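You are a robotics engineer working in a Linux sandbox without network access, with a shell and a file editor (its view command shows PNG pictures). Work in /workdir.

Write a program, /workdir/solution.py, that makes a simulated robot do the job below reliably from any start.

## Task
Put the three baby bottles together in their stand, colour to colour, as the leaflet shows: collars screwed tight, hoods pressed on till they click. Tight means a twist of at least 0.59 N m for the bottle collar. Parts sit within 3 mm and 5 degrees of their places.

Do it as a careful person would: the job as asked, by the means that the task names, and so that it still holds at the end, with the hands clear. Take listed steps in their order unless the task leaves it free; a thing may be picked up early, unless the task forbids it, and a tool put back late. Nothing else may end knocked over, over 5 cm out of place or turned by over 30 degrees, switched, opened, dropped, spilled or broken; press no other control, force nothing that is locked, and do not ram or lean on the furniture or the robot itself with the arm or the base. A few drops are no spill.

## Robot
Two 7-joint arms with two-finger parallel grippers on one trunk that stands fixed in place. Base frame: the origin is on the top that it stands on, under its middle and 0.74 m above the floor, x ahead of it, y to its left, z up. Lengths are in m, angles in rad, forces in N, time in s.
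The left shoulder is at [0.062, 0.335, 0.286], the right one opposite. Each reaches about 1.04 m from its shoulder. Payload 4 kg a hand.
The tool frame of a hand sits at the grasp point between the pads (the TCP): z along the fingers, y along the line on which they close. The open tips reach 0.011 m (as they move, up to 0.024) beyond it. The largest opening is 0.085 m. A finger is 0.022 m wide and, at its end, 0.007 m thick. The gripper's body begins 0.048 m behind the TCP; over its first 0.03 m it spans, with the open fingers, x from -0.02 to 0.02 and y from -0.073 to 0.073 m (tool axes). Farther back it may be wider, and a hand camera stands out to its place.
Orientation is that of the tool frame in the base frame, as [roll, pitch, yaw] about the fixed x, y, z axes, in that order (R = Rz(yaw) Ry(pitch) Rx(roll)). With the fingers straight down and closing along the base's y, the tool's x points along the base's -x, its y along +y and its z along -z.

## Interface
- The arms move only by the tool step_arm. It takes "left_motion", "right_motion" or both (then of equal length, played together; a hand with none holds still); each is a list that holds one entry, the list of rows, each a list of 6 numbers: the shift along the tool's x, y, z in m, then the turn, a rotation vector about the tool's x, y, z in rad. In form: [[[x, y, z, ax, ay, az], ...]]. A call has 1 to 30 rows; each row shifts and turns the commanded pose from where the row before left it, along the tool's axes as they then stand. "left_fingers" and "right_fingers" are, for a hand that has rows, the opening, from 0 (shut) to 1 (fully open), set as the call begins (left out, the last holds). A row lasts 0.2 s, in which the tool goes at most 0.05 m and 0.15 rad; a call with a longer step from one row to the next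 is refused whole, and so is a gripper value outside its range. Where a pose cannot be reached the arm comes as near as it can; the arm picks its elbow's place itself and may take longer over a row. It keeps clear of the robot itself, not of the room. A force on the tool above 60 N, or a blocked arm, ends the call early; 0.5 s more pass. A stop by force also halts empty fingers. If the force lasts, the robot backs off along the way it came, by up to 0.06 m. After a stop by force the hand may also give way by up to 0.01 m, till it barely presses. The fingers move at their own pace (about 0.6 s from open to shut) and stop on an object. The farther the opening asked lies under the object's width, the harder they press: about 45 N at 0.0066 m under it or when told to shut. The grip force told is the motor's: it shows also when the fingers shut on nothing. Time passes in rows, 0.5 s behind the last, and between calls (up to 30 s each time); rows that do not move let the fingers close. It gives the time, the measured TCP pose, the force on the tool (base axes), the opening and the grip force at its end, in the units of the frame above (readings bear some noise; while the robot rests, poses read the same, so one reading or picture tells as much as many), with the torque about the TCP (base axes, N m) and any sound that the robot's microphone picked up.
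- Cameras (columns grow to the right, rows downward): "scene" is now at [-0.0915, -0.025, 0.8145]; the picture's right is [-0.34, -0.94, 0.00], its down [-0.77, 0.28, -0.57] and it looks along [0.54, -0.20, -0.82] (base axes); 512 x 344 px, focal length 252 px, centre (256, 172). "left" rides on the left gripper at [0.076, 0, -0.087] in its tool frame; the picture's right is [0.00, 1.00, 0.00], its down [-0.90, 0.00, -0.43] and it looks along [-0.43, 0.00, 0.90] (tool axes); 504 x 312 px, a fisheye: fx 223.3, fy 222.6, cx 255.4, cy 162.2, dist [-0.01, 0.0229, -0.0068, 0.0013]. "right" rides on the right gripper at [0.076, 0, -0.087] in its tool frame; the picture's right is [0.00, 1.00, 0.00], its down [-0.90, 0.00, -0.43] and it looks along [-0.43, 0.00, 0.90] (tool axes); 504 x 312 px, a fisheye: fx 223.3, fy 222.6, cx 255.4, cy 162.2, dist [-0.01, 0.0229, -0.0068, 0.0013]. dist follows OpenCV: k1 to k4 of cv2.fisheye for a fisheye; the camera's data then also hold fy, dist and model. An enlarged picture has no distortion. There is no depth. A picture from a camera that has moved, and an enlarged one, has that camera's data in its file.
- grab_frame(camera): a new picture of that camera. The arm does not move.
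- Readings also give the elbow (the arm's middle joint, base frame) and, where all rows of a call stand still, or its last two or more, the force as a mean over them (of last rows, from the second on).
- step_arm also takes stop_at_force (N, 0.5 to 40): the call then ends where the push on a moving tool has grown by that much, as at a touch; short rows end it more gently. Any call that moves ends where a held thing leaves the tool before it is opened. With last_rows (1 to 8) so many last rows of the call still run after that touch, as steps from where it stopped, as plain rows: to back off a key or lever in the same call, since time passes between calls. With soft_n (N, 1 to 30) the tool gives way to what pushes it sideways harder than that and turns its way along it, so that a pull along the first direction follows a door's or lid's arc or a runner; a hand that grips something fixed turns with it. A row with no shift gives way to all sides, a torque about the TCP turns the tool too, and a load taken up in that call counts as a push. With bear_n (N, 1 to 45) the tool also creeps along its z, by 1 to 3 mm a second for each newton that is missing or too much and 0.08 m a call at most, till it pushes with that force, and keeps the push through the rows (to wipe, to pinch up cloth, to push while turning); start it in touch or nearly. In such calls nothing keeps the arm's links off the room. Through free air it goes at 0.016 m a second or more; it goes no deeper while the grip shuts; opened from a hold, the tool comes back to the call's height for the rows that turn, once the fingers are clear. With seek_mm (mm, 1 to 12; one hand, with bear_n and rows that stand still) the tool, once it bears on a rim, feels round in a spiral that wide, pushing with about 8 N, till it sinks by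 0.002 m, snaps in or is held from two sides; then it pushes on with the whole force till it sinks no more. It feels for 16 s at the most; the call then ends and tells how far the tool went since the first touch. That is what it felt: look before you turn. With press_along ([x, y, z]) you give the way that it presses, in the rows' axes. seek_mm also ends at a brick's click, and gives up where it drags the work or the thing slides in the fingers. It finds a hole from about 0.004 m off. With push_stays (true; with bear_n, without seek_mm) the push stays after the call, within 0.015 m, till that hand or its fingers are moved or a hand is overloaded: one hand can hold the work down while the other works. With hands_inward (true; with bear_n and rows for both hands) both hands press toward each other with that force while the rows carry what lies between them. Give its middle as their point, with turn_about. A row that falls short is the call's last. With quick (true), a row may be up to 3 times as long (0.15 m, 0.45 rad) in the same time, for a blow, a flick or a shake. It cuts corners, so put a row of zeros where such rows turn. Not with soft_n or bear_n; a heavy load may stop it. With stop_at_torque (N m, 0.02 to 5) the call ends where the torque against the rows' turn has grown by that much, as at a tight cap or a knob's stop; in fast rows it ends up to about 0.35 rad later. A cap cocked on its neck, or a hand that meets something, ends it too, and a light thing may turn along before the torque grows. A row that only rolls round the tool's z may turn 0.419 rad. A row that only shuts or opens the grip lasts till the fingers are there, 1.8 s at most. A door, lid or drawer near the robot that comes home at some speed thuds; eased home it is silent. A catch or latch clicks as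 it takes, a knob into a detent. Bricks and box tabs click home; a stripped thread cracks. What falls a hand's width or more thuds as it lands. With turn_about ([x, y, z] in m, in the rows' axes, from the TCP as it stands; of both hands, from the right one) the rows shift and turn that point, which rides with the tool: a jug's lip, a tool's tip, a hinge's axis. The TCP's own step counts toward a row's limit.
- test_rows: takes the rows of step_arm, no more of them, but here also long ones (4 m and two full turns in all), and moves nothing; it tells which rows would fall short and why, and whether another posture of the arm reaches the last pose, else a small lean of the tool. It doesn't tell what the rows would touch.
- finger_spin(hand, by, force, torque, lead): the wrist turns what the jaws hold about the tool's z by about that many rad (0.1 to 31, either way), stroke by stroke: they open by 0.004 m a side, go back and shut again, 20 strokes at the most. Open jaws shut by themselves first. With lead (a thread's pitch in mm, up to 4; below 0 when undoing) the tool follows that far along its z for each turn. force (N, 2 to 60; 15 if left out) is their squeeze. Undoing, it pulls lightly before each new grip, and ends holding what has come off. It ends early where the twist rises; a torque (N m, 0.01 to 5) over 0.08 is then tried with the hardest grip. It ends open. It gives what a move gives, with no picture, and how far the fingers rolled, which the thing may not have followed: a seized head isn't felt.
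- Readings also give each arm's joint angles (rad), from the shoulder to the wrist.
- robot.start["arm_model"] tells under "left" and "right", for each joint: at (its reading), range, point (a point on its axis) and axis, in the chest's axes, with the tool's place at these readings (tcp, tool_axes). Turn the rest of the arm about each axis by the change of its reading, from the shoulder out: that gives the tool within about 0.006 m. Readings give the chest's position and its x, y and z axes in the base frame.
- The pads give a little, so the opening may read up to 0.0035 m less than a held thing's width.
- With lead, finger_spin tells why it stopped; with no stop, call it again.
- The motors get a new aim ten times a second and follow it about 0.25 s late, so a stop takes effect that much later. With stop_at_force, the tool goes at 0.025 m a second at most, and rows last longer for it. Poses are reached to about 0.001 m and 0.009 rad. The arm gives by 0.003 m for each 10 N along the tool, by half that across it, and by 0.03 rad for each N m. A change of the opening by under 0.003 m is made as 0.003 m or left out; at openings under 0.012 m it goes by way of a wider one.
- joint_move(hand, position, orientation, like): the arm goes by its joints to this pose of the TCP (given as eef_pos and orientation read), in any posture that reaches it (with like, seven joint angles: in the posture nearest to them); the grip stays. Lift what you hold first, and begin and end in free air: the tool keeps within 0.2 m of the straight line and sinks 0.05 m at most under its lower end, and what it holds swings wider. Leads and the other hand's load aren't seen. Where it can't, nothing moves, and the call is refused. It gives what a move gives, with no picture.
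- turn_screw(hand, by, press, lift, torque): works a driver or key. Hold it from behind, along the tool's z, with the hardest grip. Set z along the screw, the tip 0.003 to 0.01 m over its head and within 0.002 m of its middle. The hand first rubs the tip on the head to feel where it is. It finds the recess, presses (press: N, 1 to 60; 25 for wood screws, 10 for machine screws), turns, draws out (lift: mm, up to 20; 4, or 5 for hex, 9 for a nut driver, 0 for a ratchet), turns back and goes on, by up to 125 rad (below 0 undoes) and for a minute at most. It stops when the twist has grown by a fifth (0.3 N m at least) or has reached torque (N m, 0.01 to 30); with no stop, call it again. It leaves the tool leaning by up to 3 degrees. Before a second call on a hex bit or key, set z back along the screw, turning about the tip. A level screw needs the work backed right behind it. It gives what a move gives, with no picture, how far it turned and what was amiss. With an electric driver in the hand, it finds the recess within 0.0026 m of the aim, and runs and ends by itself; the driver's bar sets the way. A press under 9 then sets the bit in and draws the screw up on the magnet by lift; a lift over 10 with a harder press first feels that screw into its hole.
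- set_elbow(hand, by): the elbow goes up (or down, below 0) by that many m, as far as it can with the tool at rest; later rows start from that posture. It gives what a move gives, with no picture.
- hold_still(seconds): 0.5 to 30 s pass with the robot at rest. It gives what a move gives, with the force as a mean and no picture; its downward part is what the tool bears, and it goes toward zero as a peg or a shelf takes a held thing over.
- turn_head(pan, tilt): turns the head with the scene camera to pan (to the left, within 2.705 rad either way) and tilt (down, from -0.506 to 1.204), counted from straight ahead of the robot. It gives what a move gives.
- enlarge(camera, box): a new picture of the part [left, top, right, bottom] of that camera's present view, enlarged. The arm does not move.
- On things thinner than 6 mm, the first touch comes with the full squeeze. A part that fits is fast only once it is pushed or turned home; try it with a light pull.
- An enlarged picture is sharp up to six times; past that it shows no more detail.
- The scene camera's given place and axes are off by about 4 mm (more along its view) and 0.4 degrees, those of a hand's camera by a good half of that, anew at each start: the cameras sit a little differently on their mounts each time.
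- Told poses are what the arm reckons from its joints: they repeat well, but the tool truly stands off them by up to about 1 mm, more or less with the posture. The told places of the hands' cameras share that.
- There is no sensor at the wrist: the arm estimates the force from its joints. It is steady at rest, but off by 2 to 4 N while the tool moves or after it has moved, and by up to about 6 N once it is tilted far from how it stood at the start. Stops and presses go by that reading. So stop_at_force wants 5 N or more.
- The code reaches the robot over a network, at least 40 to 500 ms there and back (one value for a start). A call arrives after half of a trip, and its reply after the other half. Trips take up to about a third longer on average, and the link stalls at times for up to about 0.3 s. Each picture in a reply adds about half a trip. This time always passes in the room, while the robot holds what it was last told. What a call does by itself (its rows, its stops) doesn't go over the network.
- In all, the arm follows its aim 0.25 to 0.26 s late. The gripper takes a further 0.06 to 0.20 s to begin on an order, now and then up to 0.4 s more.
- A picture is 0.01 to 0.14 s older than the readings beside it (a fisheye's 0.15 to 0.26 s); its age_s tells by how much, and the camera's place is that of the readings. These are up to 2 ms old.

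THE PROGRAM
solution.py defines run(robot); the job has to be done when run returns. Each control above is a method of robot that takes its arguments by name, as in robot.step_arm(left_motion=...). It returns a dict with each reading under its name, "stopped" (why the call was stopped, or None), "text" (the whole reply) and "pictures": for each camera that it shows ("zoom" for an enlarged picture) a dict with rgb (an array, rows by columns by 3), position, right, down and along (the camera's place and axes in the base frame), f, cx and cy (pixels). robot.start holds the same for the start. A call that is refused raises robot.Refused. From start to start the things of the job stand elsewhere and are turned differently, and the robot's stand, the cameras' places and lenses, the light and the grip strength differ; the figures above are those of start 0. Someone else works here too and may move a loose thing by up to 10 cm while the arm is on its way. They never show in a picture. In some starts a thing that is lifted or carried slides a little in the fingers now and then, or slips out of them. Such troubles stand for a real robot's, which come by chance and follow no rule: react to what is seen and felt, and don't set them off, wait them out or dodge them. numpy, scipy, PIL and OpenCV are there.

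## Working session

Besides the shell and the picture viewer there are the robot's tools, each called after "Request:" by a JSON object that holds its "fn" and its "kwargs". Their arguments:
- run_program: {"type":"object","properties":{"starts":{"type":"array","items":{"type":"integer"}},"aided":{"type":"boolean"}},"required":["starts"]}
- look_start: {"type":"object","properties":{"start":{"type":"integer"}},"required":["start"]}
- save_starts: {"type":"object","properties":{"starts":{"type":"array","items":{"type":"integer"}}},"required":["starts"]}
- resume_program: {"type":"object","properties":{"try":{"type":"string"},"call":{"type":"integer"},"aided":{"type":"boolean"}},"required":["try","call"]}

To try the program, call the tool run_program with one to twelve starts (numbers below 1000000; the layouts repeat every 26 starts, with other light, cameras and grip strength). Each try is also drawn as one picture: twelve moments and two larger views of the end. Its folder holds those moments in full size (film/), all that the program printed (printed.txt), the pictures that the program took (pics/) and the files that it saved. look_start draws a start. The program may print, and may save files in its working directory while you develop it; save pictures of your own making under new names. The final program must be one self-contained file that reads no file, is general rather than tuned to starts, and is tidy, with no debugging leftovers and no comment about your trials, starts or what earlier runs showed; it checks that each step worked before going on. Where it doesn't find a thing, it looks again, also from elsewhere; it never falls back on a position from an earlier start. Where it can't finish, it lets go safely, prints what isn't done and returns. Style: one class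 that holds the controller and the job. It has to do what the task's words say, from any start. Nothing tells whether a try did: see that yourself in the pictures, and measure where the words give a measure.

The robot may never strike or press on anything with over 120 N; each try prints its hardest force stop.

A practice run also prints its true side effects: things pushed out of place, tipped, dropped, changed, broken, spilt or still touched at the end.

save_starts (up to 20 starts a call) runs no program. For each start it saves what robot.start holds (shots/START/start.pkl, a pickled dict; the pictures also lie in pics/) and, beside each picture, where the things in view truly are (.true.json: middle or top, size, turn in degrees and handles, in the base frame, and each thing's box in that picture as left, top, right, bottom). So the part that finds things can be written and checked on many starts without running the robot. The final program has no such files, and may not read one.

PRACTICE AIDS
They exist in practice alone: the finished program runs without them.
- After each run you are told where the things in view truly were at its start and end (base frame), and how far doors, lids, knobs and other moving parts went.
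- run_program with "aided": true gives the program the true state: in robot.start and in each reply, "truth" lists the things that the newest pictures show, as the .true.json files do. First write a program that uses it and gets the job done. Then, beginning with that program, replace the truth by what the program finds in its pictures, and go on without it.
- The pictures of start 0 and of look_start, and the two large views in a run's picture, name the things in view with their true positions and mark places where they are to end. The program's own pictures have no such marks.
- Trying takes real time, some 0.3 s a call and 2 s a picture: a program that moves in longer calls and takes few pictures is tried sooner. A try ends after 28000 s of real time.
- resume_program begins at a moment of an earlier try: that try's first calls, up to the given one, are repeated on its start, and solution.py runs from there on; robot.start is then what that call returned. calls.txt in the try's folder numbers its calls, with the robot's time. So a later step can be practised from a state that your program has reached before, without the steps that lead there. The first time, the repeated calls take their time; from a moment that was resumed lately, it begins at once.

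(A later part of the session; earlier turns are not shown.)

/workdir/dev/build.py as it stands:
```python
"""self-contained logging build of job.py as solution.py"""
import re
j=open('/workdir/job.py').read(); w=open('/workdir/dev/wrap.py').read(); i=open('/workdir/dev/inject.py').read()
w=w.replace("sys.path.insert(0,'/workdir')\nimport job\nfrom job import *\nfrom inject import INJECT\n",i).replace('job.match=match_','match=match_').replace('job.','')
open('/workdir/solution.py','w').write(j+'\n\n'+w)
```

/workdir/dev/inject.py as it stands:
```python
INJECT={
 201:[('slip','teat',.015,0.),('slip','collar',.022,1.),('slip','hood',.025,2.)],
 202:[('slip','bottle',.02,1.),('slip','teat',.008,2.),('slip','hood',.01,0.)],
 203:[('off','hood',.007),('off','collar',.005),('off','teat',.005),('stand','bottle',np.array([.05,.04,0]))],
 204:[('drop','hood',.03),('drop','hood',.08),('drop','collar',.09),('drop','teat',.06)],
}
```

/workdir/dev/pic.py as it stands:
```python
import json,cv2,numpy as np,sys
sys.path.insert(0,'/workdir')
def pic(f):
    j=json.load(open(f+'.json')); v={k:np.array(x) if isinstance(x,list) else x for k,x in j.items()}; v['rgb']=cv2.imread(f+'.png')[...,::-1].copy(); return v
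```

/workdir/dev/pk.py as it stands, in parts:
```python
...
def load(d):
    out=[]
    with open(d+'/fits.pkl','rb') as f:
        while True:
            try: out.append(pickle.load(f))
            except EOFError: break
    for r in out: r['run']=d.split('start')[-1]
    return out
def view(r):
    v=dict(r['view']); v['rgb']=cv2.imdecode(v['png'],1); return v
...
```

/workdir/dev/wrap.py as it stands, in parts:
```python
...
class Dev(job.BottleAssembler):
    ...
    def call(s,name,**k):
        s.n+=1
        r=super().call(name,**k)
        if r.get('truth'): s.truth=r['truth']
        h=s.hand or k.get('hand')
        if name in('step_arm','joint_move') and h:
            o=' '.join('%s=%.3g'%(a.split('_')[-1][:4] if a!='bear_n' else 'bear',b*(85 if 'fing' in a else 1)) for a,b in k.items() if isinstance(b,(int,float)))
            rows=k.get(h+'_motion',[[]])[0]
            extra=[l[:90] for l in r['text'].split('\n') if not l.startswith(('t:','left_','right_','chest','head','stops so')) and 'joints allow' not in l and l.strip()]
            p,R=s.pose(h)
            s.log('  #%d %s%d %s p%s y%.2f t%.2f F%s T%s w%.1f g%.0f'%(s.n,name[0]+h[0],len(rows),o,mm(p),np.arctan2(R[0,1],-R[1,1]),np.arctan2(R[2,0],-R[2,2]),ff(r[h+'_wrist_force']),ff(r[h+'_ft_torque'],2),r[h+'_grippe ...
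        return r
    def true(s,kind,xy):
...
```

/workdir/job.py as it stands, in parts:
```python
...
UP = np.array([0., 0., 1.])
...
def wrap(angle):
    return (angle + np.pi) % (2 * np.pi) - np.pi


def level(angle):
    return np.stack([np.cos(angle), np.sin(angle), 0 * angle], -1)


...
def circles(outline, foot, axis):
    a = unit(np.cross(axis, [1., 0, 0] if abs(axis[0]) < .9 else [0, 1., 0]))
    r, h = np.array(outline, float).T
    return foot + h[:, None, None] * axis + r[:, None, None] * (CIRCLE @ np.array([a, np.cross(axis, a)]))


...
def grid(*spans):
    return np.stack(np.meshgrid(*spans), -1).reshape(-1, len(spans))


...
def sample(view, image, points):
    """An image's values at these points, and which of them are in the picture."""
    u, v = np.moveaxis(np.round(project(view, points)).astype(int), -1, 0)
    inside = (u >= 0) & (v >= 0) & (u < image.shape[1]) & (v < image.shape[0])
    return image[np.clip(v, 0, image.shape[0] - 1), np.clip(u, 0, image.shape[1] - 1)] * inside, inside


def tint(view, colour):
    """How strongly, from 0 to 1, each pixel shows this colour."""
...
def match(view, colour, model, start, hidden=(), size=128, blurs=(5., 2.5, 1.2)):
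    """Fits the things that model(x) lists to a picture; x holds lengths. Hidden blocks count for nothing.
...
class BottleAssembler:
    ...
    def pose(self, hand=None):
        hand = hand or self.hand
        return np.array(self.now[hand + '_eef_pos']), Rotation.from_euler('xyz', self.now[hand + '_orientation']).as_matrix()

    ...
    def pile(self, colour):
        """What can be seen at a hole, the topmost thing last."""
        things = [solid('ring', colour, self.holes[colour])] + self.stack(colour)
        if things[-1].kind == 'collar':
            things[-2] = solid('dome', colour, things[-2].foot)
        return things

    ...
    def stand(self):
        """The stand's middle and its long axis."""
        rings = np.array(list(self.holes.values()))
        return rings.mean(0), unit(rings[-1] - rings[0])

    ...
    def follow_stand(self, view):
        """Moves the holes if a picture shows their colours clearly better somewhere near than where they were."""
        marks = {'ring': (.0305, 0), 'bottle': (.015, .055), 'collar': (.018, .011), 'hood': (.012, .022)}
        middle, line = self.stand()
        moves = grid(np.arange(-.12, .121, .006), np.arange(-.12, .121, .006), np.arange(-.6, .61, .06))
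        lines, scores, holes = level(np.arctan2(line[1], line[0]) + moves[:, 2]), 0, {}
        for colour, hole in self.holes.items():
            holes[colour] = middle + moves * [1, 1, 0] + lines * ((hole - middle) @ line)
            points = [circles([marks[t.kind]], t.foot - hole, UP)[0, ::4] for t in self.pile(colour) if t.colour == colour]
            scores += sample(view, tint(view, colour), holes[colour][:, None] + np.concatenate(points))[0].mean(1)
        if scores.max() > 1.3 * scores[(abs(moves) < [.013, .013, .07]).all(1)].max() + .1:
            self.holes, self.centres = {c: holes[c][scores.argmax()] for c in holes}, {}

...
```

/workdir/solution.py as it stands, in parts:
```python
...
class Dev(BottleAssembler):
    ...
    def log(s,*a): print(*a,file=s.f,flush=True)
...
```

View /workdir/dev/v.png

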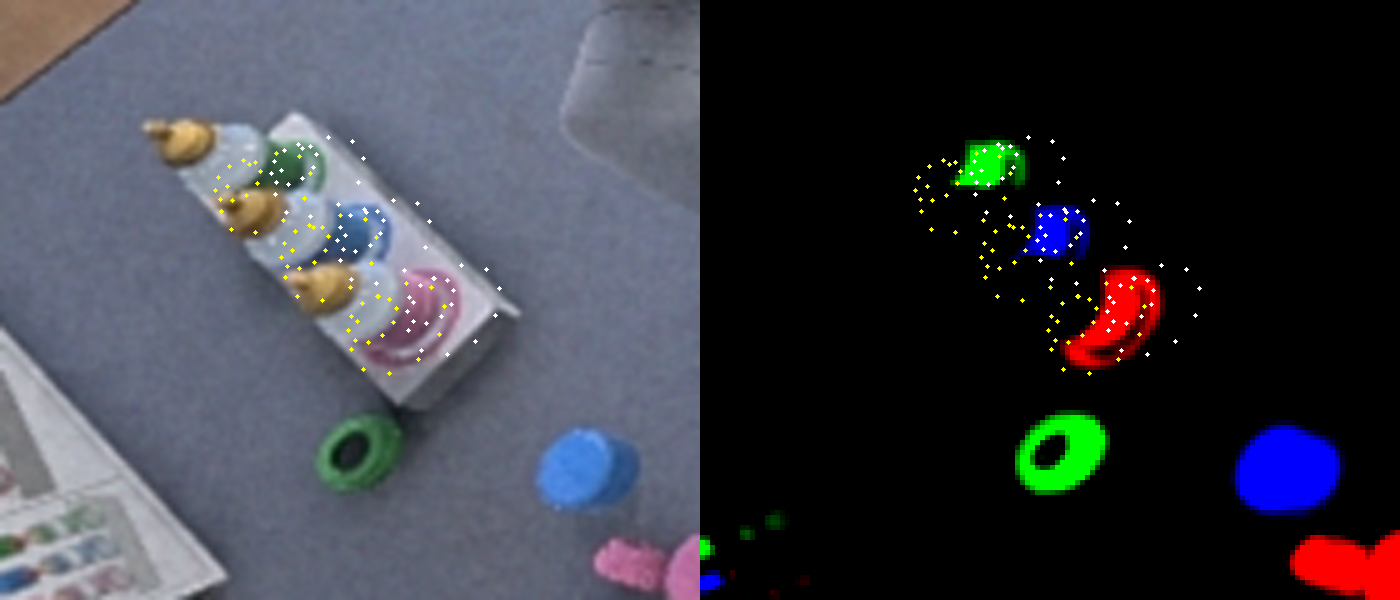

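```bash
cd /workdir; python - <<'E'
s=open('job.py').read()
old=s[s.index("        marks = {'ring': (.0305, 0)"):s.index("        if scores.max() > 1.3")]
new='''        marks = {'ring': (.0305, 0), 'bottle': (.023, .05), 'collar': (.02, .009), 'hood': (.016, .025)}
        middle, line = self.stand()
        moves = grid(np.arange(-.12, .121, .006), np.arange(-.12, .121, .006), np.arange(-.6, .61, .06))
        lines, scores, holes = level(np.arctan2(line[1], line[0]) + moves[:, 2]), 0, {}
        for colour, hole in self.holes.items():
            holes[colour] = middle + moves * [1, 1, 0] + lines * ((hole - middle) @ line)
            points = np.vstack([circles([marks[t.kind]], t.foot - hole, UP)[0, ::3] for t in self.pile(colour) if t.colour == colour])
            if self.fitted[colour]:
                points = points[points[:, :2] @ (view['position'] - hole)[:2] > 0]
            scores += sample(view, tint(view, colour), holes[colour][:, None] + points)[0].mean(1)
'''
open('job.py','w').write(s.replace(old,new))
E
cp dev/job_v4.py dev/jobold.py
cat > dev/t_follow.py <<'E'
import sys,re,glob,os; sys.path[:0]=['/workdir','/workdir/dev']
import numpy as np, job, jobold
from pic import pic
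rng=np.random.default_rng(0); res={m:[0,0,0] for m in (jobold,job)}
for d in sorted(glob.glob('/workdir/runs/0[23]*')):
    if not os.path.exists(d+'/log.txt') or not os.path.exists(d+'/calls.txt'): continue
    L=open(d+'/log.txt').read().split('\n'); fitted={c:[] for c in job.COLOURS}; holes=None; states=[]
    for l in L:
        m=re.match(r'== put (\w+) (\w+)',l)
        if m: pend=m.groups()
        if l.startswith('== review') and pend and pend[0] not in fitted[pend[1]]: fitted[pend[1]].append(pend[0])
        if l.startswith('== recover'): pend=None
        if l.startswith('== search') and holes is None:
            H=re.findall(r"'(\w+)': '\((-?\d+) (-?\d+)\)'",l); holes={c:np.array([int(x)/1e3,int(y)/1e3,.034]) for c,x,y in H} or None
        if l.startswith('== survey'): states.append((holes,{c:list(f) for c,f in fitted.items()}))
    ps=sorted(glob.glob(d+'/pics/*_scene.json'),key=lambda p:int(os.path.basename(p).split('_')[0]))[1:]
    if len(ps)!=len(states) or 'start203' in d: continue
    for p,(H,F) in list(zip(ps,states))[:7]:
        if not H: continue
        out=[]; sh=.08*job.level(rng.uniform(0,6.3))
        for m in res:
            v=pic(p[:-5]); s=object.__new__(m.BottleAssembler); s.fitted=F; s.fast=set(); s.turned=dict.fromkeys(job.COLOURS,0.); s.centres={}
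            e=[]
            for k in (0,1):
                s.holes={c:h+k*sh for c,h in H.items()}; s.follow_stand(v); e.append(max(np.linalg.norm(s.holes[c]-H[c]) for c in H)*1000)
            res[m][0]+=1; res[m][1]+=e[0]>0; res[m][2]+=e[1]>20; out+=e
        if max(out)>20 or out[0] or out[2]: print(p[14:-11],[len(f) for f in F.values()],np.round(out))
print(list(res.values()))
E
time python dev/t_follow.py
```

```text
022_start48/pics/176 [0, 0, 0] [ 0. 28.  0. 23.]
022_start51/pics/335 [0, 0, 0] [25. 22.  0. 27.]
022_start51/pics/515 [0, 0, 0] [88. 84. 89. 95.]
023_start68/pics/037 [0, 0, 0] [151. 116. 161. 140.]
023_start68/pics/063 [0, 0, 0] [151. 134. 161. 147.]
023_start68/pics/089 [0, 0, 0] [151. 137. 161. 128.]
023_start68/pics/115 [0, 0, 0] [151. 120. 165. 124.]
023_start68/pics/141 [0, 0, 0] [151. 166. 165. 138.]
023_start68/pics/166 [0, 0, 0] [165. 223. 165. 119.]
023_start72/pics/336 [0, 0, 0] [ 0. 44.  0. 50.]
025_start97/pics/127 [1, 1, 1] [ 0. 24.  0.  6.]
025_start97/pics/138 [1, 1, 1] [ 0. 25.  0. 13.]
025_start97/pics/149 [1, 1, 1] [ 0. 26.  0.  8.]
025_start97/pics/160 [1, 1, 1] [ 0. 25.  0.  5.]
025_start97/pics/171 [1, 1, 1] [ 0. 23.  0.  9.]
025_start97/pics/182 [1, 1, 1] [ 0. 23.  0.  8.]
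025_start98/pics/205 [1, 1, 1] [ 0. 22.  0. 17.]
025_start98/pics/238 [1, 1, 1] [ 0. 23.  0. 20.]
025_start98/pics/249 [1, 1, 1] [ 0. 22.  0. 17.]
025_start98/pics/260 [1, 1, 1] [ 0. 26.  0. 18.]
030_start201/pics/114 [1, 1, 1] [ 0. 29.  0.  8.]
030_start201/pics/134 [1, 1, 1] [ 0. 29.  0.  6.]
030_start201/pics/245 [2, 2, 2] [ 0. 28.  0. 31.]
030_start201/pics/264 [2, 2, 2] [ 0. 30.  0.  7.]
030_start201/pics/286 [2, 2, 2] [  0.  26.   0. 250.]
030_start201/pics/308 [2, 2, 2] [ 0. 25.  0.  5.]
030_start202/pics/133 [0, 1, 0] [ 0. 51.  0. 15.]
030_start202/pics/158 [0, 1, 0] [ 0. 53.  0. 13.]
030_start202/pics/183 [0, 1, 0] [ 0. 51.  0. 13.]
030_start202/pics/208 [0, 1, 0] [ 0. 56.  0. 13.]
030_start204/pics/116 [1, 1, 1] [ 0. 32.  0.  4.]
030_start204/pics/207 [2, 2, 2] [ 0. 29.  0.  1.]
030_start204/pics/226 [2, 2, 2] [ 0. 24.  0.  8.]
031_start104/pics/153 [2, 2, 1] [ 0. 21.  0.  7.]
031_start249/pics/172 [2, 2, 1] [ 0. 24.  0. 20.]
031_start251/pics/132 [2, 1, 1] [ 0. 21.  0.  9.]
031_start252/pics/138 [2, 1, 1] [ 0. 28.  0.  6.]
032_start201/pics/115 [1, 1, 1] [ 0. 26.  0.  8.]
032_start201/pics/135 [1, 1, 1] [ 0. 25.  0.  7.]
032_start201/pics/256 [2, 2, 2] [ 0. 26.  0. 10.]
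032_start201/pics/275 [2, 2, 2] [ 0. 27.  0.  9.]
032_start201/pics/296 [2, 2, 2] [  0.  24.   0. 236.]
032_start201/pics/315 [2, 2, 2] [ 0. 25.  0. 11.]
032_start202/pics/197 [1, 1, 1] [ 0. 25.  0. 36.]
[[61, np.int64(8), np.int64(44)], [61, np.int64(7), np.int64(14)]]
real	0m30.072s
user	0m27.145s
sys	0m3.023s
```

```bash
cd /workdir; python - <<'E'
s=open('dev/wrap.py').read()
s=s.replace("""            p,R=s.pose(h)
""","""            p,R=s.pose(h)
            with open('elbow.txt','a') as g: print(s.n,name[0],h,*np.round(np.r_[s.shoulders[h],p,R.ravel(),r[h+'_elbow'],r[h+'_joint angles']],4),file=g)
""")
open('dev/wrap.py','w').write(s)
E
cat > dev/t1.py <<'E'
import sys; sys.path[:0]=['/workdir','/workdir/dev']
import job,numpy as np,pickle
from pic import pic
s=object.__new__(job.BottleAssembler)
for n in ('374','385'):
    s.holes={'pink':np.array([.339,-.306,.034]),'blue':np.array([.395,-.365,.034]),'green':np.array([.453,-.423,.034])}
    s.fitted={c:['bottle','teat'] for c in job.COLOURS}; s.fast=set(); s.turned=dict.fromkeys(job.COLOURS,0.); s.centres={}
    s.follow_stand(pic('/workdir/runs/032_start201/pics/%s_scene'%n)); print(n,s.holes['pink'])
print([k for k in pickle.load(open('/workdir/shots/0/start.pkl','rb'))])
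E
python dev/t1.py; python dev/build.py
```

```text
374 [ 0.339 -0.306  0.034]
385 [ 0.339 -0.306  0.034]
['stopped', 'text', 't', 'left_eef_pos', 'left_orientation', 'left_wrist_force', 'left_ft_torque', 'left_gripper_width', 'left_finger_force', 'left_joint angles', 'left_elbow', 'right_eef_pos', 'right_orientation', 'right_wrist_force', 'right_ft_torque', 'right_gripper_width', 'right_finger_force', 'right_joint angles', 'right_elbow', 'chest position', 'chest axes', 'head pan, tilt', 'pictures', 'arm_model']
```

Request:
{"fn": "run_program", "kwargs": {"starts": [313,315,317,318,319,320,322,326,328,331,332,333]}}

```text
start 313: the program ran to its end; ended at 959 s after 493 calls; force stops 0; side effects: none; picture: runs/033_start313/film.png
truly, at the start (base frame, m): bottle stand middle [0.218, -0.056, 0.017], turned -88.0 degrees; baby bottle middle [0.231, -0.388, 0.055], turned 173.0 degrees; bottle teat middle [0.31, -0.159, 0.021], turned 179.0 degrees; baby bottle middle [0.202, -0.263, 0.055], turned -56.0 degrees; bottle teat middle [0.121, -0.208, 0.021], turned -8.0 degrees; baby bottle middle [0.327, -0.255, 0.055], turned -92.0 degrees; bottle teat middle [0.023, -0.243, 0.021], turned -95.0 degrees; bottle collar middle [0.031, 0.178, 0.009], turned -41.0 degrees; bottle hood middle [0.117, 0.047, 0.022], turned 77.0 degrees; bottle collar middle [0.265, 0.227, 0.009], turned 92.0 degrees; bottle hood middle [0.383, 0.15, 0.022], turned -91.0 degrees; bottle collar middle [0.216, 0.157, 0.009], turned -106.0 degrees; bottle hood middle [0.138, 0.164, 0.022], turned 130.0 degrees; bottle leaflet middle [0.477, -0.186, 0.133], turned -93.0 degrees; mirror pane middle [0.36, -0.638, 0.093], turned 0.0 degrees
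truly, at the end (base frame, m): bottle stand middle [0.216, -0.064, 0.017], turned -85.0 degrees; baby bottle middle [0.21, 0.018, 0.061], turned 155.0 degrees; bottle teat middle [0.211, 0.019, 0.129], turned -108.0 degrees; baby bottle middle [0.217, -0.063, 0.061], turned -77.0 degrees; bottle teat middle [0.217, -0.064, 0.129], turned -109.0 degrees; baby bottle middle [0.223, -0.146, 0.061], turned -126.0 degrees; bottle collar middle [0.21, 0.018, 0.111], turned 36.0 degrees; bottle hood middle [0.21, 0.018, 0.136], turned 126.0 degrees; bottle collar middle [0.217, -0.063, 0.111], turned -137.0 degrees; bottle hood middle [0.217, -0.063, 0.136], turned -88.0 degrees; bottle collar middle [0.223, -0.146, 0.111], turned 66.0 degrees; bottle hood middle [0.223, -0.146, 0.136], turned 110.0 degrees
All three bottles are put together.
real 1252s ['+-+', '++', '++']

start 315: the program ran to its end; ended at 1006 s after 471 calls; force stops 0; side effects: none; picture: runs/033_start315/film.png
truly, at the start (base frame, m): bottle stand middle [0.238, -0.18, 0.017], turned -90.0 degrees; baby bottle middle [0.151, -0.218, 0.055], turned 177.0 degrees; bottle teat middle [0.125, -0.042, 0.021], turned 133.0 degrees; baby bottle middle [0.332, -0.358, 0.055], turned -172.0 degrees; bottle teat middle [0.194, -0.016, 0.021], turned 153.0 degrees; baby bottle middle [0.021, -0.227, 0.055], turned -72.0 degrees; bottle teat middle [0.06, -0.095, 0.021], turned -130.0 degrees; bottle collar middle [0.232, 0.306, 0.009], turned 167.0 degrees; bottle hood middle [0.154, 0.064, 0.022], turned -105.0 degrees; bottle collar middle [0.464, 0.245, 0.009], turned -47.0 degrees; bottle hood middle [0.31, 0.102, 0.022], turned 131.0 degrees; bottle collar middle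 [0.032, 0.175, 0.009], turned -16.0 degrees; bottle hood middle [0.266, 0.206, 0.022], turned 31.0 degrees; bottle leaflet middle [0.492, -0.141, 0.133], turned -93.0 degrees; mirror pane middle [0.36, -0.588, 0.093], turned 0.0 degrees; slotted block middle [0.36, -0.59, 0.015], turned 0.0 degrees
truly, at the end (base frame, m): bottle stand middle [0.238, -0.181, 0.017], turned -90.0 degrees; baby bottle middle [0.239, -0.099, 0.061], turned 98.0 degrees; bottle teat middle [0.238, -0.099, 0.129], turned 85.0 degrees; baby bottle middle [0.238, -0.181, 0.061], turned 173.0 degrees; bottle teat middle [0.239, -0.181, 0.129], turned 104.0 degrees; baby bottle middle [0.238, -0.263, 0.061], turned 146.0 degrees; bottle collar middle [0.239, -0.099, 0.111], turned -56.0 degrees; bottle hood middle [0.239, -0.099, 0.136], turned -100.0 degrees; bottle collar middle [0.238, -0.181, 0.111], turned 51.0 degrees; bottle hood middle [0.239, -0.181, 0.136], turned 105.0 degrees; bottle collar middle [0.238, -0.263, 0.111], turned 152.0 degrees; bottle hood middle [0.238, -0.263, 0.136], turned 108.0 degrees
All three bottles are put together.
real 1314s ['++', '++', '+-+']

start 317: the program ran to its end; ended at 889 s after 467 calls; force stops 0; side effects: none; picture: runs/033_start317/film.png
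truly, at the start (base frame, m): bottle stand middle [0.299, 0.583, 0.017], turned 75.0 degrees; baby bottle middle [0.346, 0.855, 0.055], turned -1.0 degrees; bottle teat middle [0.328, 0.783, 0.021], turned -173.0 degrees; baby bottle middle [0.478, 0.55, 0.055], turned 173.0 degrees; bottle teat middle [0.508, 0.635, 0.021], turned -101.0 degrees; baby bottle middle [0.259, 0.793, 0.055], turned 157.0 degrees; bottle teat middle [0.412, 0.65, 0.021], turned -134.0 degrees; bottle collar middle [0.193, 0.36, 0.009], turned 52.0 degrees; bottle hood middle [0.334, 0.324, 0.022], turned -63.0 degrees; bottle collar middle [0.484, 0.244, 0.009], turned 3.0 degrees; bottle hood middle [0.23, 0.248, 0.022], turned -43.0 degrees; bottle collar middle [0.477, 0.411, 0.009], turned 30.0 degrees; bottle hood middle [0.556, 0.351, 0.022], turned -8.0 degrees; bottle leaflet middle [0.05, 0.641, 0.133], turned 86.0 degrees; mirror pane middle [0.19, 1.138, 0.093], turned 180.0 degrees
truly, at the end (base frame, m): bottle stand middle [0.298, 0.582, 0.017], turned 76.0 degrees; baby bottle middle [0.279, 0.502, 0.061], turned -69.0 degrees; bottle teat middle [0.299, 0.582, 0.129], turned 165.0 degrees; baby bottle middle [0.298, 0.582, 0.061], turned 180.0 degrees; bottle teat middle [0.279, 0.503, 0.129], turned -136.0 degrees; baby bottle middle [0.318, 0.662, 0.061], turned 133.0 degrees; bottle teat middle [0.318, 0.662, 0.129], turned -119.0 degrees; bottle collar middle [0.279, 0.502, 0.111], turned -148.0 degrees; bottle hood middle [0.279, 0.502, 0.136], turned -24.0 degrees; bottle collar middle [0.298, 0.582, 0.111], turned -144.0 degrees; bottle hood middle [0.298, 0.582, 0.136], turned 28.0 degrees; bottle collar middle [0.318, 0.662, 0.111], turned -129.0 degrees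; bottle hood middle [0.318, 0.662, 0.136], turned 51.0 degrees
All three bottles are put together.
real 1185s ['++', '+-+', '++']

start 318: the program ran to its end; ended at 965 s after 485 calls; force stops 0; side effects: none; picture: runs/033_start318/film.png
truly, at the start (base frame, m): bottle stand middle [0.215, -0.04, 0.017], turned -90.0 degrees; baby bottle middle [0.186, -0.333, 0.055], turned 175.0 degrees; bottle teat middle [0.136, -0.061, 0.021], turned -21.0 degrees; baby bottle middle [0.32, -0.055, 0.055], turned -161.0 degrees; bottle teat middle [0.072, -0.082, 0.021], turned 30.0 degrees; baby bottle middle [0.263, -0.262, 0.055], turned -65.0 degrees; bottle teat middle [0.052, -0.179, 0.021], turned -15.0 degrees; bottle collar middle [0.023, 0.193, 0.009], turned 179.0 degrees; bottle hood middle [0.206, 0.18, 0.022], turned -75.0 degrees; bottle collar middle [0.308, 0.22, 0.009], turned -21.0 degrees; bottle hood middle [0.148, 0.254, 0.022], turned 156.0 degrees; bottle collar middle [0.301, 0.312, 0.009], turned -74.0 degrees; bottle hood middle [0.115, 0.118, 0.022], turned -69.0 degrees; bottle leaflet middle [0.475, 0.025, 0.133], turned -87.0 degrees
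truly, at the end (base frame, m): bottle stand middle [0.215, -0.043, 0.017], turned -89.0 degrees; baby bottle middle [0.213, 0.04, 0.061], turned 27.0 degrees; bottle teat middle [0.217, -0.126, 0.129], turned -11.0 degrees; baby bottle middle [0.215, -0.042, 0.061], turned 176.0 degrees; baby bottle middle [0.216, -0.125, 0.061], turned -108.0 degrees; bottle collar middle [0.213, 0.04, 0.111], turned 179.0 degrees; bottle hood middle [0.213, 0.04, 0.136], turned -82.0 degrees; bottle collar middle [0.215, -0.042, 0.111], turned -130.0 degrees; bottle hood middle [0.215, -0.042, 0.136], turned -150.0 degrees; bottle collar middle [0.216, -0.125, 0.111], turned 27.0 degrees; bottle hood middle [0.216, -0.125, 0.136], turned -106.0 degrees
All three bottles are put together.
real 1344s ['-++', '--++', '+-+']

start 319: the program ran to its end; ended at 1047 s after 608 calls; force stops 0; side effects: none; picture: runs/033_start319/film.png
truly, at the start (base frame, m): bottle stand middle [0.185, 0.34, 0.017], turned 90.0 degrees; baby bottle middle [0.079, 0.459, 0.055], turned 63.0 degrees; bottle teat middle [0.282, 0.4, 0.021], turned 109.0 degrees; baby bottle middle [0.178, 0.525, 0.055], turned -71.0 degrees; bottle teat middle [0.319, 0.493, 0.021], turned 60.0 degrees; baby bottle middle [0.175, 0.652, 0.055], turned 8.0 degrees; bottle teat middle [0.248, 0.529, 0.021], turned 23.0 degrees; bottle collar middle [0.373, 0.299, 0.009], turned 65.0 degrees; bottle hood middle [0.003, 0.126, 0.022], turned 108.0 degrees; bottle collar middle [0.105, 0.203, 0.009], turned 93.0 degrees; bottle hood middle [0.291, 0.194, 0.022], turned -151.0 degrees; bottle collar middle [0.332, 0.009, 0.009], turned -40.0 degrees; bottle hood middle [0.145, 0.049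, 0.022], turned -12.0 degrees
truly, at the end (base frame, m): bottle stand middle [0.186, 0.337, 0.017], turned 90.0 degrees; baby bottle middle [0.186, 0.256, 0.061], turned 115.0 degrees; bottle teat middle [0.187, 0.419, 0.129], turned 84.0 degrees; baby bottle middle [0.186, 0.337, 0.061], turned -108.0 degrees; bottle teat middle [0.186, 0.255, 0.129], turned -4.0 degrees; baby bottle middle [0.187, 0.42, 0.061], turned 14.0 degrees; bottle teat middle [0.186, 0.337, 0.129], turned -80.0 degrees; bottle collar middle [0.186, 0.256, 0.111], turned 159.0 degrees; bottle hood middle [0.186, 0.256, 0.136], turned 30.0 degrees; bottle collar middle [0.186, 0.337, 0.111], turned -50.0 degrees; bottle hood middle [0.186, 0.337, 0.136], turned 106.0 degrees; bottle collar middle [0.187, 0.42, 0.111], turned -147.0 degrees; bottle hood middle [0.187, 0.42, 0.136], turned 97.0 degrees
Beginning the step anew: a move was stopped: stopped in row 4 (left hand): the held thing left the tool; the commanded pose is now the measured one.
Beginning the step anew: a move was stopped: stopped in row 12 (left hand): the held thing left the tool; the commanded pose is now the measured one.
Beginning the step anew: the blue bottle is not where it had been seen.
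All three bottles are put together.
real 1313s ['a move was stopped: stopped in row 4 (le@68', 'a move was stopped: stopped in row 12 (l@91', 'the blue bottle is not where it had been@156', '+-+', '-++', '++']

start 320: the program ran to its end; ended at 1027 s after 533 calls; force stops 0; side effects: none; picture: runs/033_start320/film.png
truly, at the start (base frame, m): bottle stand middle [0.544, -0.131, 0.017], turned -180.0 degrees; baby bottle middle [0.754, -0.026, 0.055], turned 44.0 degrees; bottle teat middle [0.28, -0.138, 0.021], turned -137.0 degrees; baby bottle middle [0.757, -0.188, 0.055], turned 26.0 degrees; bottle teat middle [0.664, -0.234, 0.021], turned -78.0 degrees; baby bottle middle [0.473, -0.244, 0.055], turned -42.0 degrees; bottle teat middle [0.608, -0.02, 0.021], turned 81.0 degrees; bottle collar middle [0.186, -0.22, 0.009], turned -47.0 degrees; bottle hood middle [0.264, -0.225, 0.022], turned 168.0 degrees; bottle collar middle [0.192, -0.135, 0.009], turned -129.0 degrees; bottle hood middle [0.115, -0.115, 0.022], turned 9.0 degrees; bottle collar middle [0.499, -0.031, 0.009], turned 115.0 degrees; bottle hood middle [0.251, 0.086, 0.022], turned -86.0 degrees; bottle leaflet middle [0.517, 0.161, 0.133], turned -4.0 degrees
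truly, at the end (base frame, m): bottle stand middle [0.541, -0.13, 0.017], turned -179.0 degrees; baby bottle middle [0.623, -0.128, 0.061], turned 32.0 degrees; bottle teat middle [0.623, -0.128, 0.129], turned -161.0 degrees; baby bottle middle [0.541, -0.13, 0.061], turned -41.0 degrees; bottle teat middle [0.542, -0.13, 0.129], turned -143.0 degrees; baby bottle middle [0.459, -0.131, 0.061], turned -64.0 degrees; bottle teat middle [0.459, -0.132, 0.129], turned 27.0 degrees; bottle collar middle [0.623, -0.128, 0.111], turned 120.0 degrees; bottle hood middle [0.623, -0.128, 0.136], turned -152.0 degrees; bottle collar middle [0.541, -0.13, 0.111], turned -35.0 degrees; bottle hood middle [0.541, -0.13, 0.136], turned 46.0 degrees; bottle collar middle [0.459, -0.131, 0.111], turned 178.0 degrees; bottle hood middle [0.459, -0.131, 0.136], turned 117.0 degrees
All three bottles are put together.
real 1413s ['++', '--++', '++']

start 322: the program ran to its end; ended at 1201 s after 674 calls; force stops 0; side effects: none; picture: runs/033_start322/film.png
truly, at the start (base frame, m): bottle stand middle [0.725, -0.148, 0.017], turned -169.0 degrees; baby bottle middle [0.834, -0.032, 0.055], turned 106.0 degrees; bottle teat middle [0.545, -0.164, 0.021], turned 122.0 degrees; baby bottle middle [0.578, -0.038, 0.055], turned 89.0 degrees; bottle teat middle [0.408, -0.11, 0.021], turned 80.0 degrees; baby bottle middle [0.878, -0.29, 0.055], turned -178.0 degrees; bottle teat middle [0.475, -0.132, 0.021], turned 144.0 degrees; bottle collar middle [0.458, -0.04, 0.009], turned -163.0 degrees; bottle hood middle [0.19, 0.005, 0.022], turned -46.0 degrees; bottle collar middle [0.486, -0.245, 0.009], turned 83.0 degrees; bottle hood middle [0.376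, -0.263, 0.022], turned 81.0 degrees; bottle collar middle [0.42, -0.339, 0.009], turned -16.0 degrees; bottle hood middle [0.377, 0.053, 0.022], turned 112.0 degrees; bottle leaflet middle [0.667, 0.15, 0.133], turned 10.0 degrees
truly, at the end (base frame, m): bottle stand middle [0.722, -0.147, 0.017], turned -169.0 degrees; baby bottle middle [0.803, -0.132, 0.061], turned 13.0 degrees; bottle teat middle [0.803, -0.132, 0.129], turned 40.0 degrees; baby bottle middle [0.723, -0.147, 0.061], turned 41.0 degrees; bottle teat middle [0.724, -0.147, 0.129], turned 26.0 degrees; baby bottle middle [0.642, -0.162, 0.061], turned 174.0 degrees; bottle teat middle [0.641, -0.162, 0.129], turned 115.0 degrees; bottle collar middle [0.803, -0.132, 0.111], turned -113.0 degrees; bottle hood middle [0.803, -0.132, 0.136], turned -169.0 degrees; bottle collar middle [0.723, -0.147, 0.111], turned -141.0 degrees; bottle hood middle [0.723, -0.147, 0.136], turned 79.0 degrees; bottle collar middle [0.642, -0.162, 0.111], turned 166.0 degrees; bottle hood middle [0.642, -0.162, 0.136], turned -22.0 degrees
Beginning the step anew: a move was stopped: stopped in row 4 (right hand): the held thing left the tool; the commanded pose is now the measured one.
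Beginning the step anew: a move was stopped: stopped in row 7 (right hand): the held thing left the tool; the commanded pose is now the measured one.
All three bottles are put together.
real 1727s ['a move was stopped: stopped in row 4 (ri@106', 'teat slid -3', '-++', '-+-+', '---+-+', 'a move was stopped: stopped in row 7 (ri@614']

start 326: the program ran to its end; ended at 917 s after 482 calls; force stops 0; side effects: none; picture: runs/033_start326/film.png
truly, at the start (base frame, m): bottle stand middle [0.58, -0.142, 0.017], turned -1.0 degrees; baby bottle middle [0.915, -0.118, 0.055], turned 23.0 degrees; bottle teat middle [0.821, -0.313, 0.021], turned -162.0 degrees; baby bottle middle [0.623, -0.24, 0.055], turned -41.0 degrees; bottle teat middle [0.415, -0.148, 0.021], turned 17.0 degrees; baby bottle middle [0.763, -0.073, 0.055], turned 42.0 degrees; bottle teat middle [0.685, -0.045, 0.021], turned 61.0 degrees; bottle collar middle [0.277, -0.273, 0.009], turned -9.0 degrees; bottle hood middle [0.321, -0.191, 0.022], turned -36.0 degrees; bottle collar middle [0.32, -0.064, 0.009], turned -62.0 degrees; bottle hood middle [0.601, -0.032, 0.022], turned 173.0 degrees; bottle collar middle [0.449, -0.337, 0.009], turned 162.0 degrees; bottle hood middle [0.207, -0.073, 0.022], turned -101.0 degrees; bottle leaflet middle [0.602, 0.162, 0.133], turned 15.0 degrees
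truly, at the end (base frame, m): bottle stand middle [0.574, -0.142, 0.017], turned 1.0 degrees; baby bottle middle [0.492, -0.144, 0.061], turned -45.0 degrees; bottle teat middle [0.656, -0.141, 0.129], turned -151.0 degrees; baby bottle middle [0.574, -0.142, 0.061], turned -48.0 degrees; bottle teat middle [0.574, -0.142, 0.129], turned 54.0 degrees; baby bottle middle [0.656, -0.141, 0.061], turned 32.0 degrees; bottle teat middle [0.492, -0.144, 0.129], turned 14.0 degrees; bottle collar middle [0.492, -0.144, 0.111], turned 154.0 degrees; bottle hood middle [0.492, -0.144, 0.136], turned -20.0 degrees; bottle collar middle [0.574, -0.142, 0.111], turned 64.0 degrees; bottle hood middle [0.574, -0.142, 0.136], turned 165.0 degrees; bottle collar middle [0.656, -0.141, 0.111], turned -18.0 degrees; bottle hood middle [0.656, -0.141, 0.136], turned -143.0 degrees
All three bottles are put together.
real 1239s ['++', '++', '-++']

start 328: the program ran to its end; ended at 1083 s after 629 calls; force stops 0; side effects: none; picture: runs/033_start328/film.png
truly, at the start (base frame, m): bottle stand middle [0.21, -0.539, 0.017], turned -90.0 degrees; baby bottle middle [0.334, -0.752, 0.055], turned -106.0 degrees; bottle teat middle [0.219, -0.248, 0.021], turned -14.0 degrees; baby bottle middle [0.178, -0.833, 0.055], turned 41.0 degrees; bottle teat middle [0.014, -0.422, 0.021], turned -65.0 degrees; baby bottle middle [0.089, -0.55, 0.055], turned -145.0 degrees; bottle teat middle [0.205, -0.732, 0.021], turned 80.0 degrees; bottle collar middle [0.153, -0.365, 0.009], turned 179.0 degrees; bottle hood middle [0.311, -0.256, 0.022], turned 16.0 degrees; bottle collar middle [0.292, -0.445, 0.009], turned -173.0 degrees; bottle hood middle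 [0.244, -0.179, 0.022], turned 40.0 degrees; bottle collar middle [0.325, -0.345, 0.009], turned -135.0 degrees; bottle hood middle [0.148, -0.258, 0.022], turned 98.0 degrees; bottle leaflet middle [0.49, -0.487, 0.133], turned -91.0 degrees
truly, at the end (base frame, m): bottle stand middle [0.21, -0.541, 0.017], turned -89.0 degrees; baby bottle middle [0.209, -0.459, 0.061], turned -145.0 degrees; bottle teat middle [0.209, -0.459, 0.129], turned -148.0 degrees; baby bottle middle [0.211, -0.542, 0.061], turned 47.0 degrees; bottle teat middle [0.212, -0.624, 0.129], turned -112.0 degrees; baby bottle middle [0.212, -0.624, 0.061], turned 151.0 degrees; bottle teat middle [0.21, -0.542, 0.129], turned 81.0 degrees; bottle collar middle [0.209, -0.459, 0.111], turned -100.0 degrees; bottle hood middle [0.209, -0.459, 0.136], turned -39.0 degrees; bottle collar middle [0.211, -0.542, 0.111], turned -98.0 degrees; bottle hood middle [0.211, -0.542, 0.136], turned 138.0 degrees; bottle collar middle [0.212, -0.624, 0.111], turned -161.0 degrees; bottle hood middle [0.212, -0.624, 0.136], turned -2.0 degrees
Beginning the step anew: the teat does not go in.
All three bottles are put together.
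real 1508s ['the teat does not go in@183', '-+--+', '++', '-++']

start 331: the program ran to its end; ended at 945 s after 558 calls; force stops 0; side effects: none; picture: runs/033_start331/film.png
truly, at the start (base frame, m): bottle stand middle [0.396, -0.364, 0.017], turned -46.0 degrees; baby bottle middle [0.638, -0.427, 0.055], turned -91.0 degrees; bottle teat middle [0.236, -0.417, 0.021], turned -22.0 degrees; baby bottle middle [0.54, -0.359, 0.055], turned 96.0 degrees; bottle teat middle [0.346, -0.496, 0.021], turned 80.0 degrees; baby bottle middle [0.41, -0.685, 0.055], turned 25.0 degrees; bottle teat middle [0.541, -0.59, 0.021], turned -160.0 degrees; bottle collar middle [0.391, -0.554, 0.009], turned -138.0 degrees; bottle hood middle [0.132, -0.112, 0.022], turned 166.0 degrees; bottle collar middle [0.209, -0.07, 0.009], turned 18.0 degrees; bottle hood middle [0.216, -0.182, 0.022], turned -23.0 degrees; bottle collar middle [0.375, -0.226, 0.009], turned 142.0 degrees; bottle hood middle [0.085, -0.211, 0.022], turned -133.0 degrees; bottle leaflet middle [0.664, -0.239, 0.133], turned -44.0 degrees
truly, at the end (base frame, m): bottle stand middle [0.393, -0.362, 0.017], turned -47.0 degrees; baby bottle middle [0.337, -0.302, 0.061], turned -136.0 degrees; bottle teat middle [0.45, -0.421, 0.129], turned -55.0 degrees; baby bottle middle [0.393, -0.362, 0.061], turned 16.0 degrees; bottle teat middle [0.336, -0.301, 0.129], turned 73.0 degrees; baby bottle middle [0.45, -0.421, 0.061], turned 15.0 degrees; bottle teat middle [0.393, -0.362, 0.129], turned 137.0 degrees; bottle collar middle [0.337, -0.302, 0.111], turned 26.0 degrees; bottle hood middle [0.337, -0.302, 0.136], turned 97.0 degrees; bottle collar middle [0.393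, -0.362, 0.111], turned 42.0 degrees; bottle hood middle [0.393, -0.362, 0.136], turned -68.0 degrees; bottle collar middle [0.45, -0.421, 0.111], turned -124.0 degrees; bottle hood middle [0.45, -0.421, 0.136], turned 138.0 degrees
All three bottles are put together.
real 1394s ['teat slid -4', '-++', '--+-+', '-+-+']

start 332: the program ran to its end; ended at 2199 s after 2011 calls; force stops 0; side effects: none; picture: runs/033_start332/film.png
truly, at the start (base frame, m): bottle stand middle [0.555, 0.436, 0.017], turned -132.0 degrees; baby bottle middle [0.669, 0.261, 0.055], turned 30.0 degrees; bottle teat middle [0.551, 0.08, 0.021], turned 149.0 degrees; baby bottle middle [0.62, 0.348, 0.055], turned -131.0 degrees; bottle teat middle [0.756, 0.39, 0.021], turned -113.0 degrees; baby bottle middle [0.72, 0.567, 0.055], turned -85.0 degrees; bottle teat middle [0.544, 0.273, 0.021], turned -57.0 degrees; bottle collar middle [0.471, 0.239, 0.009], turned 142.0 degrees; bottle hood middle [0.238, 0.357, 0.022], turned 177.0 degrees; bottle collar middle [0.343, 0.059, 0.009], turned 18.0 degrees; bottle hood middle [0.393, 0.139, 0.022], turned 58.0 degrees; bottle collar middle [0.359, 0.223, 0.009], turned 65.0 degrees; bottle hood middle [0.613, 0.142, 0.022], turned -26.0 degrees; bottle leaflet middle [0.393, 0.598, 0.133], turned 59.0 degrees
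truly, at the end (base frame, m): bottle stand middle [0.555, 0.436, 0.017], turned -132.0 degrees; baby bottle middle [0.61, 0.496, 0.061], turned 48.0 degrees; bottle teat middle [0.554, 0.436, 0.13], turned 172.0 degrees; baby bottle middle [0.555, 0.436, 0.061], turned -120.0 degrees; bottle teat middle [0.509, 0.433, 0.055], turned -111.0 degrees; baby bottle middle [0.5, 0.374, 0.061], turned -99.0 degrees; bottle teat middle [0.609, 0.497, 0.13], turned -33.0 degrees; bottle collar middle [0.471, 0.239, 0.009], turned 142.0 degrees; bottle hood middle [0.238, 0.357, 0.022], turned 177.0 degrees; bottle collar middle [0.343, 0.059, 0.009], turned 18.0 degrees; bottle hood middle [0.393, 0.139, 0.022], turned 58.0 degrees; bottle collar middle [0.359, 0.223, 0.009], turned 65.0 degrees; bottle hood middle [0.613, 0.142, 0.022], turned -26.0 degrees
: the teat is not in the green place.
Beginning the step anew: there is no way to take the teat.
Beginning the step anew: the teat is not in the green place.
Beginning the step anew: the teat is not in the green place.
Beginning the step anew: the teat is not in the green place.
Beginning the step anew: the amber teat is not where it had been seen.
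Beginning the step anew: the teat is not in the green place.
Beginning the step anew: the teat is not in the green place.
Beginning the step anew: the teat is not in the green place.
Beginning the step anew: no arm can get there.
Beginning the step anew: the teat is not in the green place.
Beginning the step anew: the teat is not in the green place.
Beginning the step anew: the teat is not in the green place.
Beginning the step anew: the teat is not in the green place.
Beginning the step anew: the teat is not in the green place.
Beginning the step anew: the amber teat is not where it had been seen.
Beginning the step anew: the teat is not in the green place.
Beginning the step anew: the teat is not in the green place.
Not done: the green bottle is not in the stand; the green bottle has no teat; the pink bottle has no collar; the blue bottle has no collar; the green bottle has no collar; the pink bottle has no hood; the blue bottle has no hood; the green bottle has no hood.
real 2317s ['a move was stopped: stopped in row 11 (l@127', 'there is no way to take the teat@150', 'there is no way to take the teat@183', 'there is no way to take the teat@216', 'the teat is not in the green place@282', 'the teat is not in the green place@365', 'the teat is not in the green place@458', 'the teat is not in the green place@551', 'the amber teat is not where it had been @576', 'the teat is not in the green place@672', 'there is no way to take the teat@707', 'the teat is not in the green place@803', 'the teat is not in the green place@886', 'the teat is not in the green place@979', 'the amber teat is not where it had been @1004', 'the teat is not in the green place@1095', 'the teat is not in the green place@1173', 'the teat is not in the green place@1271', 'no arm can get there@1340', 'the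 teat is not in the green place@1426', 'the teat is not in the green place@1514', 'the teat is not in the green place@1612', 'the teat is not in the green place@1705', 'the teat is not in the green place@1793', 'the amber teat is not where it had been @1828', 'the teat is not in the green place@1919', 'the teat is not in the green place@2007']

start 333: the program ran to its end; ended at 1075 s after 589 calls; force stops 0; side effects: none; picture: runs/033_start333/film.png
truly, at the start (base frame, m): bottle stand middle [0.215, -0.04, 0.017], turned -90.0 degrees; baby bottle middle [0.165, -0.236, 0.055], turned -156.0 degrees; bottle teat middle [0.303, -0.067, 0.021], turned 91.0 degrees; baby bottle middle [0.375, -0.283, 0.055], turned -69.0 degrees; bottle teat middle [0.156, -0.325, 0.021], turned 97.0 degrees; baby bottle middle [0.329, -0.147, 0.055], turned -91.0 degrees; bottle teat middle [0.123, -0.118, 0.021], turned 157.0 degrees; bottle collar middle [0.036, 0.103, 0.009], turned 138.0 degrees; bottle hood middle [0.309, 0.174, 0.022], turned -45.0 degrees; bottle collar middle [0.366, 0.298, 0.009], turned -105.0 degrees; bottle hood middle [0.322, 0.061, 0.022], turned 51.0 degrees; bottle collar middle [0.111, 0.019, 0.009], turned 91.0 degrees; bottle hood middle [0.213, 0.19, 0.022], turned -157.0 degrees; bottle leaflet middle [0.509, 0.022, 0.133], turned -90.0 degrees; mirror pane middle [0.36, -0.588, 0.093], turned 0.0 degrees
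truly, at the end (base frame, m): bottle stand middle [0.215, -0.038, 0.017], turned -92.0 degrees; baby bottle middle [0.218, 0.045, 0.061], turned 74.0 degrees; bottle teat middle [0.218, 0.045, 0.129], turned -12.0 degrees; baby bottle middle [0.215, -0.037, 0.061], turned -57.0 degrees; baby bottle middle [0.212, -0.12, 0.061], turned -104.0 degrees; bottle hood middle [0.218, 0.045, 0.136], turned -33.0 degrees; bottle collar middle [0.215, -0.037, 0.111], turned 16.0 degrees; bottle hood middle [0.215, -0.037, 0.136], turned 57.0 degrees; bottle collar middle [0.212, -0.12, 0.111], turned 147.0 degrees; bottle hood middle [0.212, -0.12, 0.136], turned -176.0 degrees
Beginning the step anew: the teat does not go in.
All three bottles are put together.
real 1501s ['the teat does not go in@171', '-+--+', '++', '-++']
```

```bash
cd /workdir/runs; n=$(grep -n "recover" 033_start328/log.txt | head -1 | cut -d: -f1); sed -n "$((n-52)),$((n+3))p" 033_start328/log.txt | cut -c1-170 | sed 's/ T([^)]*)//'
```

```text
  #135 sr7  p(213.4 -459.5 167.7) y-0.68 t-0.35 F(-0 -1 2) w22.8 g38
  #136 sr3 forc=12 p(213.5 -461.5 159.7) y-0.68 t-0.34 F(-0 -0 3) w22.8 g38
  #137 sr3  p(213.7 -459.9 159.4) y-0.68 t-0.34 F(-2 -1 2) w22.8 g38
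  #138 sr3 forc=7 p(213.4 -459.0 146.7) y-0.68 t-0.35 F(0 2 3) w22.8 g38 stopped in row 3 (right hand): the force on the tool changed by as much as wa
  #139 sr1 fing=36 p(213.4 -459.0 146.7) y-0.68 t-0.35 F(0 2 2) w36.4 g0
  #140 sr4  p(214.0 -459.5 221.9) y-0.68 t-0.35 F(-2 2 1) w36.4 g0
== review pink -0.68 -0.35
  #141 sr3  p(213.9 -459.4 221.7) y-0.68 t-0.35 F(-2 1 1) w36.4 g0
  FIT24@142 loc a teat(209 -456) s0.97 v1.00  e0.69
== confirm a teat(12 -419) -1.78 -0.52
  #143 sr11 fing=42 p(10.3 -427.7 108.2) y-1.78 t-0.53 F(0 -0 1) w42.4 g0
  FIT25@144 loc a teat(14 -422) s0.97 v1.00  e0.67
  #145 sr3 fing=42 p(11.3 -430.5 74.0) y-1.79 t-0.52 F(1 -0 2) w42.4 g0
  #146 sr3 forc=12 p(12.4 -430.7 37.6) y-1.78 t-0.52 F(-2 -1 2) w42.4 g0
  #147 sr2 fing=14 p(12.5 -430.9 37.6) y-1.78 t-0.53 F(-1 -0 2) w22.8 g38
  FIT26@148 took a teat(15 -420) s0.90 v0.84  d(0.4 2.1 0.0)
  #149 sr4  p(12.7 -431.1 98.0) y-1.78 t-0.53 F(-0 0 1) w22.8 g38
== put teat green -1.08 -0.52
  #150 sr11  p(216.1 -629.6 185.2) y-1.08 t-0.52 F(0 -0 2) w22.8 g38
  FIT27@151 loc g bottle(210 -620) s0.92 v1.00  e0.66
  FIT28@152 slid a teat(211 -620) s0.91 v0.84  d(0.0 -0.0 -0.4)
  #153 sr4  p(215.2 -630.8 168.3) y-1.08 t-0.52 F(-1 -0 2) w22.8 g38
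  #154 sr3 forc=12 p(215.6 -629.3 160.0) y-1.07 t-0.53 F(0 0 4) w22.8 g37
  #155 sr3  p(215.5 -631.0 160.1) y-1.07 t-0.53 F(1 -0 3) w22.8 g38
  #156 sr3  p(216.3 -630.5 160.2) y-1.07 t-0.53 F(0 -0 2) w22.8 g38
  #157 sr3  p(214.8 -630.2 160.0) y-1.07 t-0.53 F(0 1 3) w22.8 g37
  #158 sr3  p(215.5 -630.7 159.8) y-1.07 t-0.53 F(0 1 2) w22.8 g38
  #159 sr3 forc=7 p(215.8 -631.5 152.4) y-1.07 t-0.53 F(-0 0 1) w22.8 g38 stopped in row 2 (right hand): the force on the tool changed by as much as w
  #160 sr3  p(215.8 -630.6 181.0) y-1.07 t-0.53 F(2 0 2) w22.8 g38
  #161 sr3  p(216.1 -629.9 185.7) y-1.07 t-0.53 F(0 -2 3) w22.8 g38
  FIT29@162 loc g bottle(211 -621) s0.91 v1.00  e0.64
  FIT30@163 slid a teat(211 -620) s0.91 v0.84  d(0.0 0.0 0.0)
  #164 sr4  p(215.5 -631.1 168.1) y-1.08 t-0.52 F(-1 -0 3) w22.8 g38
  #165 sr3 forc=12 p(215.6 -629.8 159.6) y-1.07 t-0.53 F(-1 -1 2) w22.8 g38
  #166 sr3  p(216.4 -630.5 159.8) y-1.07 t-0.53 F(-1 -0 2) w22.8 g38
  #167 sr3 forc=7 p(216.7 -630.8 152.4) y-1.07 t-0.53 F(-0 0 2) w22.8 g38 stopped in row 2 (right hand): the force on the tool changed by as much as 
  #168 sr3  p(216.2 -630.4 180.9) y-1.07 t-0.53 F(0 -0 2) w22.8 g38
  #169 sr3  p(215.4 -630.5 186.2) y-1.08 t-0.53 F(0 0 2) w22.8 g38
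  FIT31@170 loc g bottle(210 -620) s0.92 v1.00  e0.66
  FIT32@171 slid a teat(210 -621) s0.91 v0.84  d(-0.0 -0.0 0.0)
  #172 sr4  p(216.6 -630.8 168.1) y-1.08 t-0.52 F(-1 -2 2) w22.8 g38
  #173 sr3 forc=12 p(215.9 -631.1 159.5) y-1.08 t-0.53 F(-0 0 2) w22.8 g38
  #174 sr3 forc=7 p(216.0 -631.9 152.4) y-1.08 t-0.53 F(1 -2 3) w22.8 g38 stopped in row 3 (right hand): the force on the tool changed by as much as w
  #175 sr3  p(216.1 -631.9 181.1) y-1.08 t-0.53 F(-1 -1 2) w22.8 g37
  #176 sr3  p(215.8 -630.3 185.3) y-1.08 t-0.53 F(0 1 2) w22.8 g38
  FIT33@177 loc g bottle(210 -621) s0.92 v1.00  e0.66
  FIT34@178 slid a teat(210 -620) s0.91 v0.84  d(-0.0 -0.0 0.0)
  #179 sr4  p(214.0 -629.0 168.0) y-1.08 t-0.52 F(0 -2 3) w22.8 g38
  #180 sr3 forc=12 p(215.5 -629.3 160.3) y-1.08 t-0.53 F(0 -0 2) w22.8 g37
  #181 sr3  p(214.6 -629.6 160.4) y-1.08 t-0.53 F(-0 -0 2) w22.8 g37
  #182 sr3 forc=7 p(214.8 -630.4 152.0) y-1.08 t-0.53 F(-1 -1 2) w22.8 g38 stopped in row 2 (right hand): the force on the tool changed by as much as
  #183 sr3  p(214.8 -630.1 180.6) y-1.08 t-0.53 F(2 -0 2) w22.8 g38
== recover RuntimeError('the teat does not go in')
  #184 sr3  p(215.0 -630.4 208.2) y-1.08 t-0.53 F(1 -1 2) w22.8 g38
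== set_down
  #185 sr11  p(11.6 -432.1 88.3) y-1.78 t-0.52 F(-0 -2 1) w22.8 g38
```

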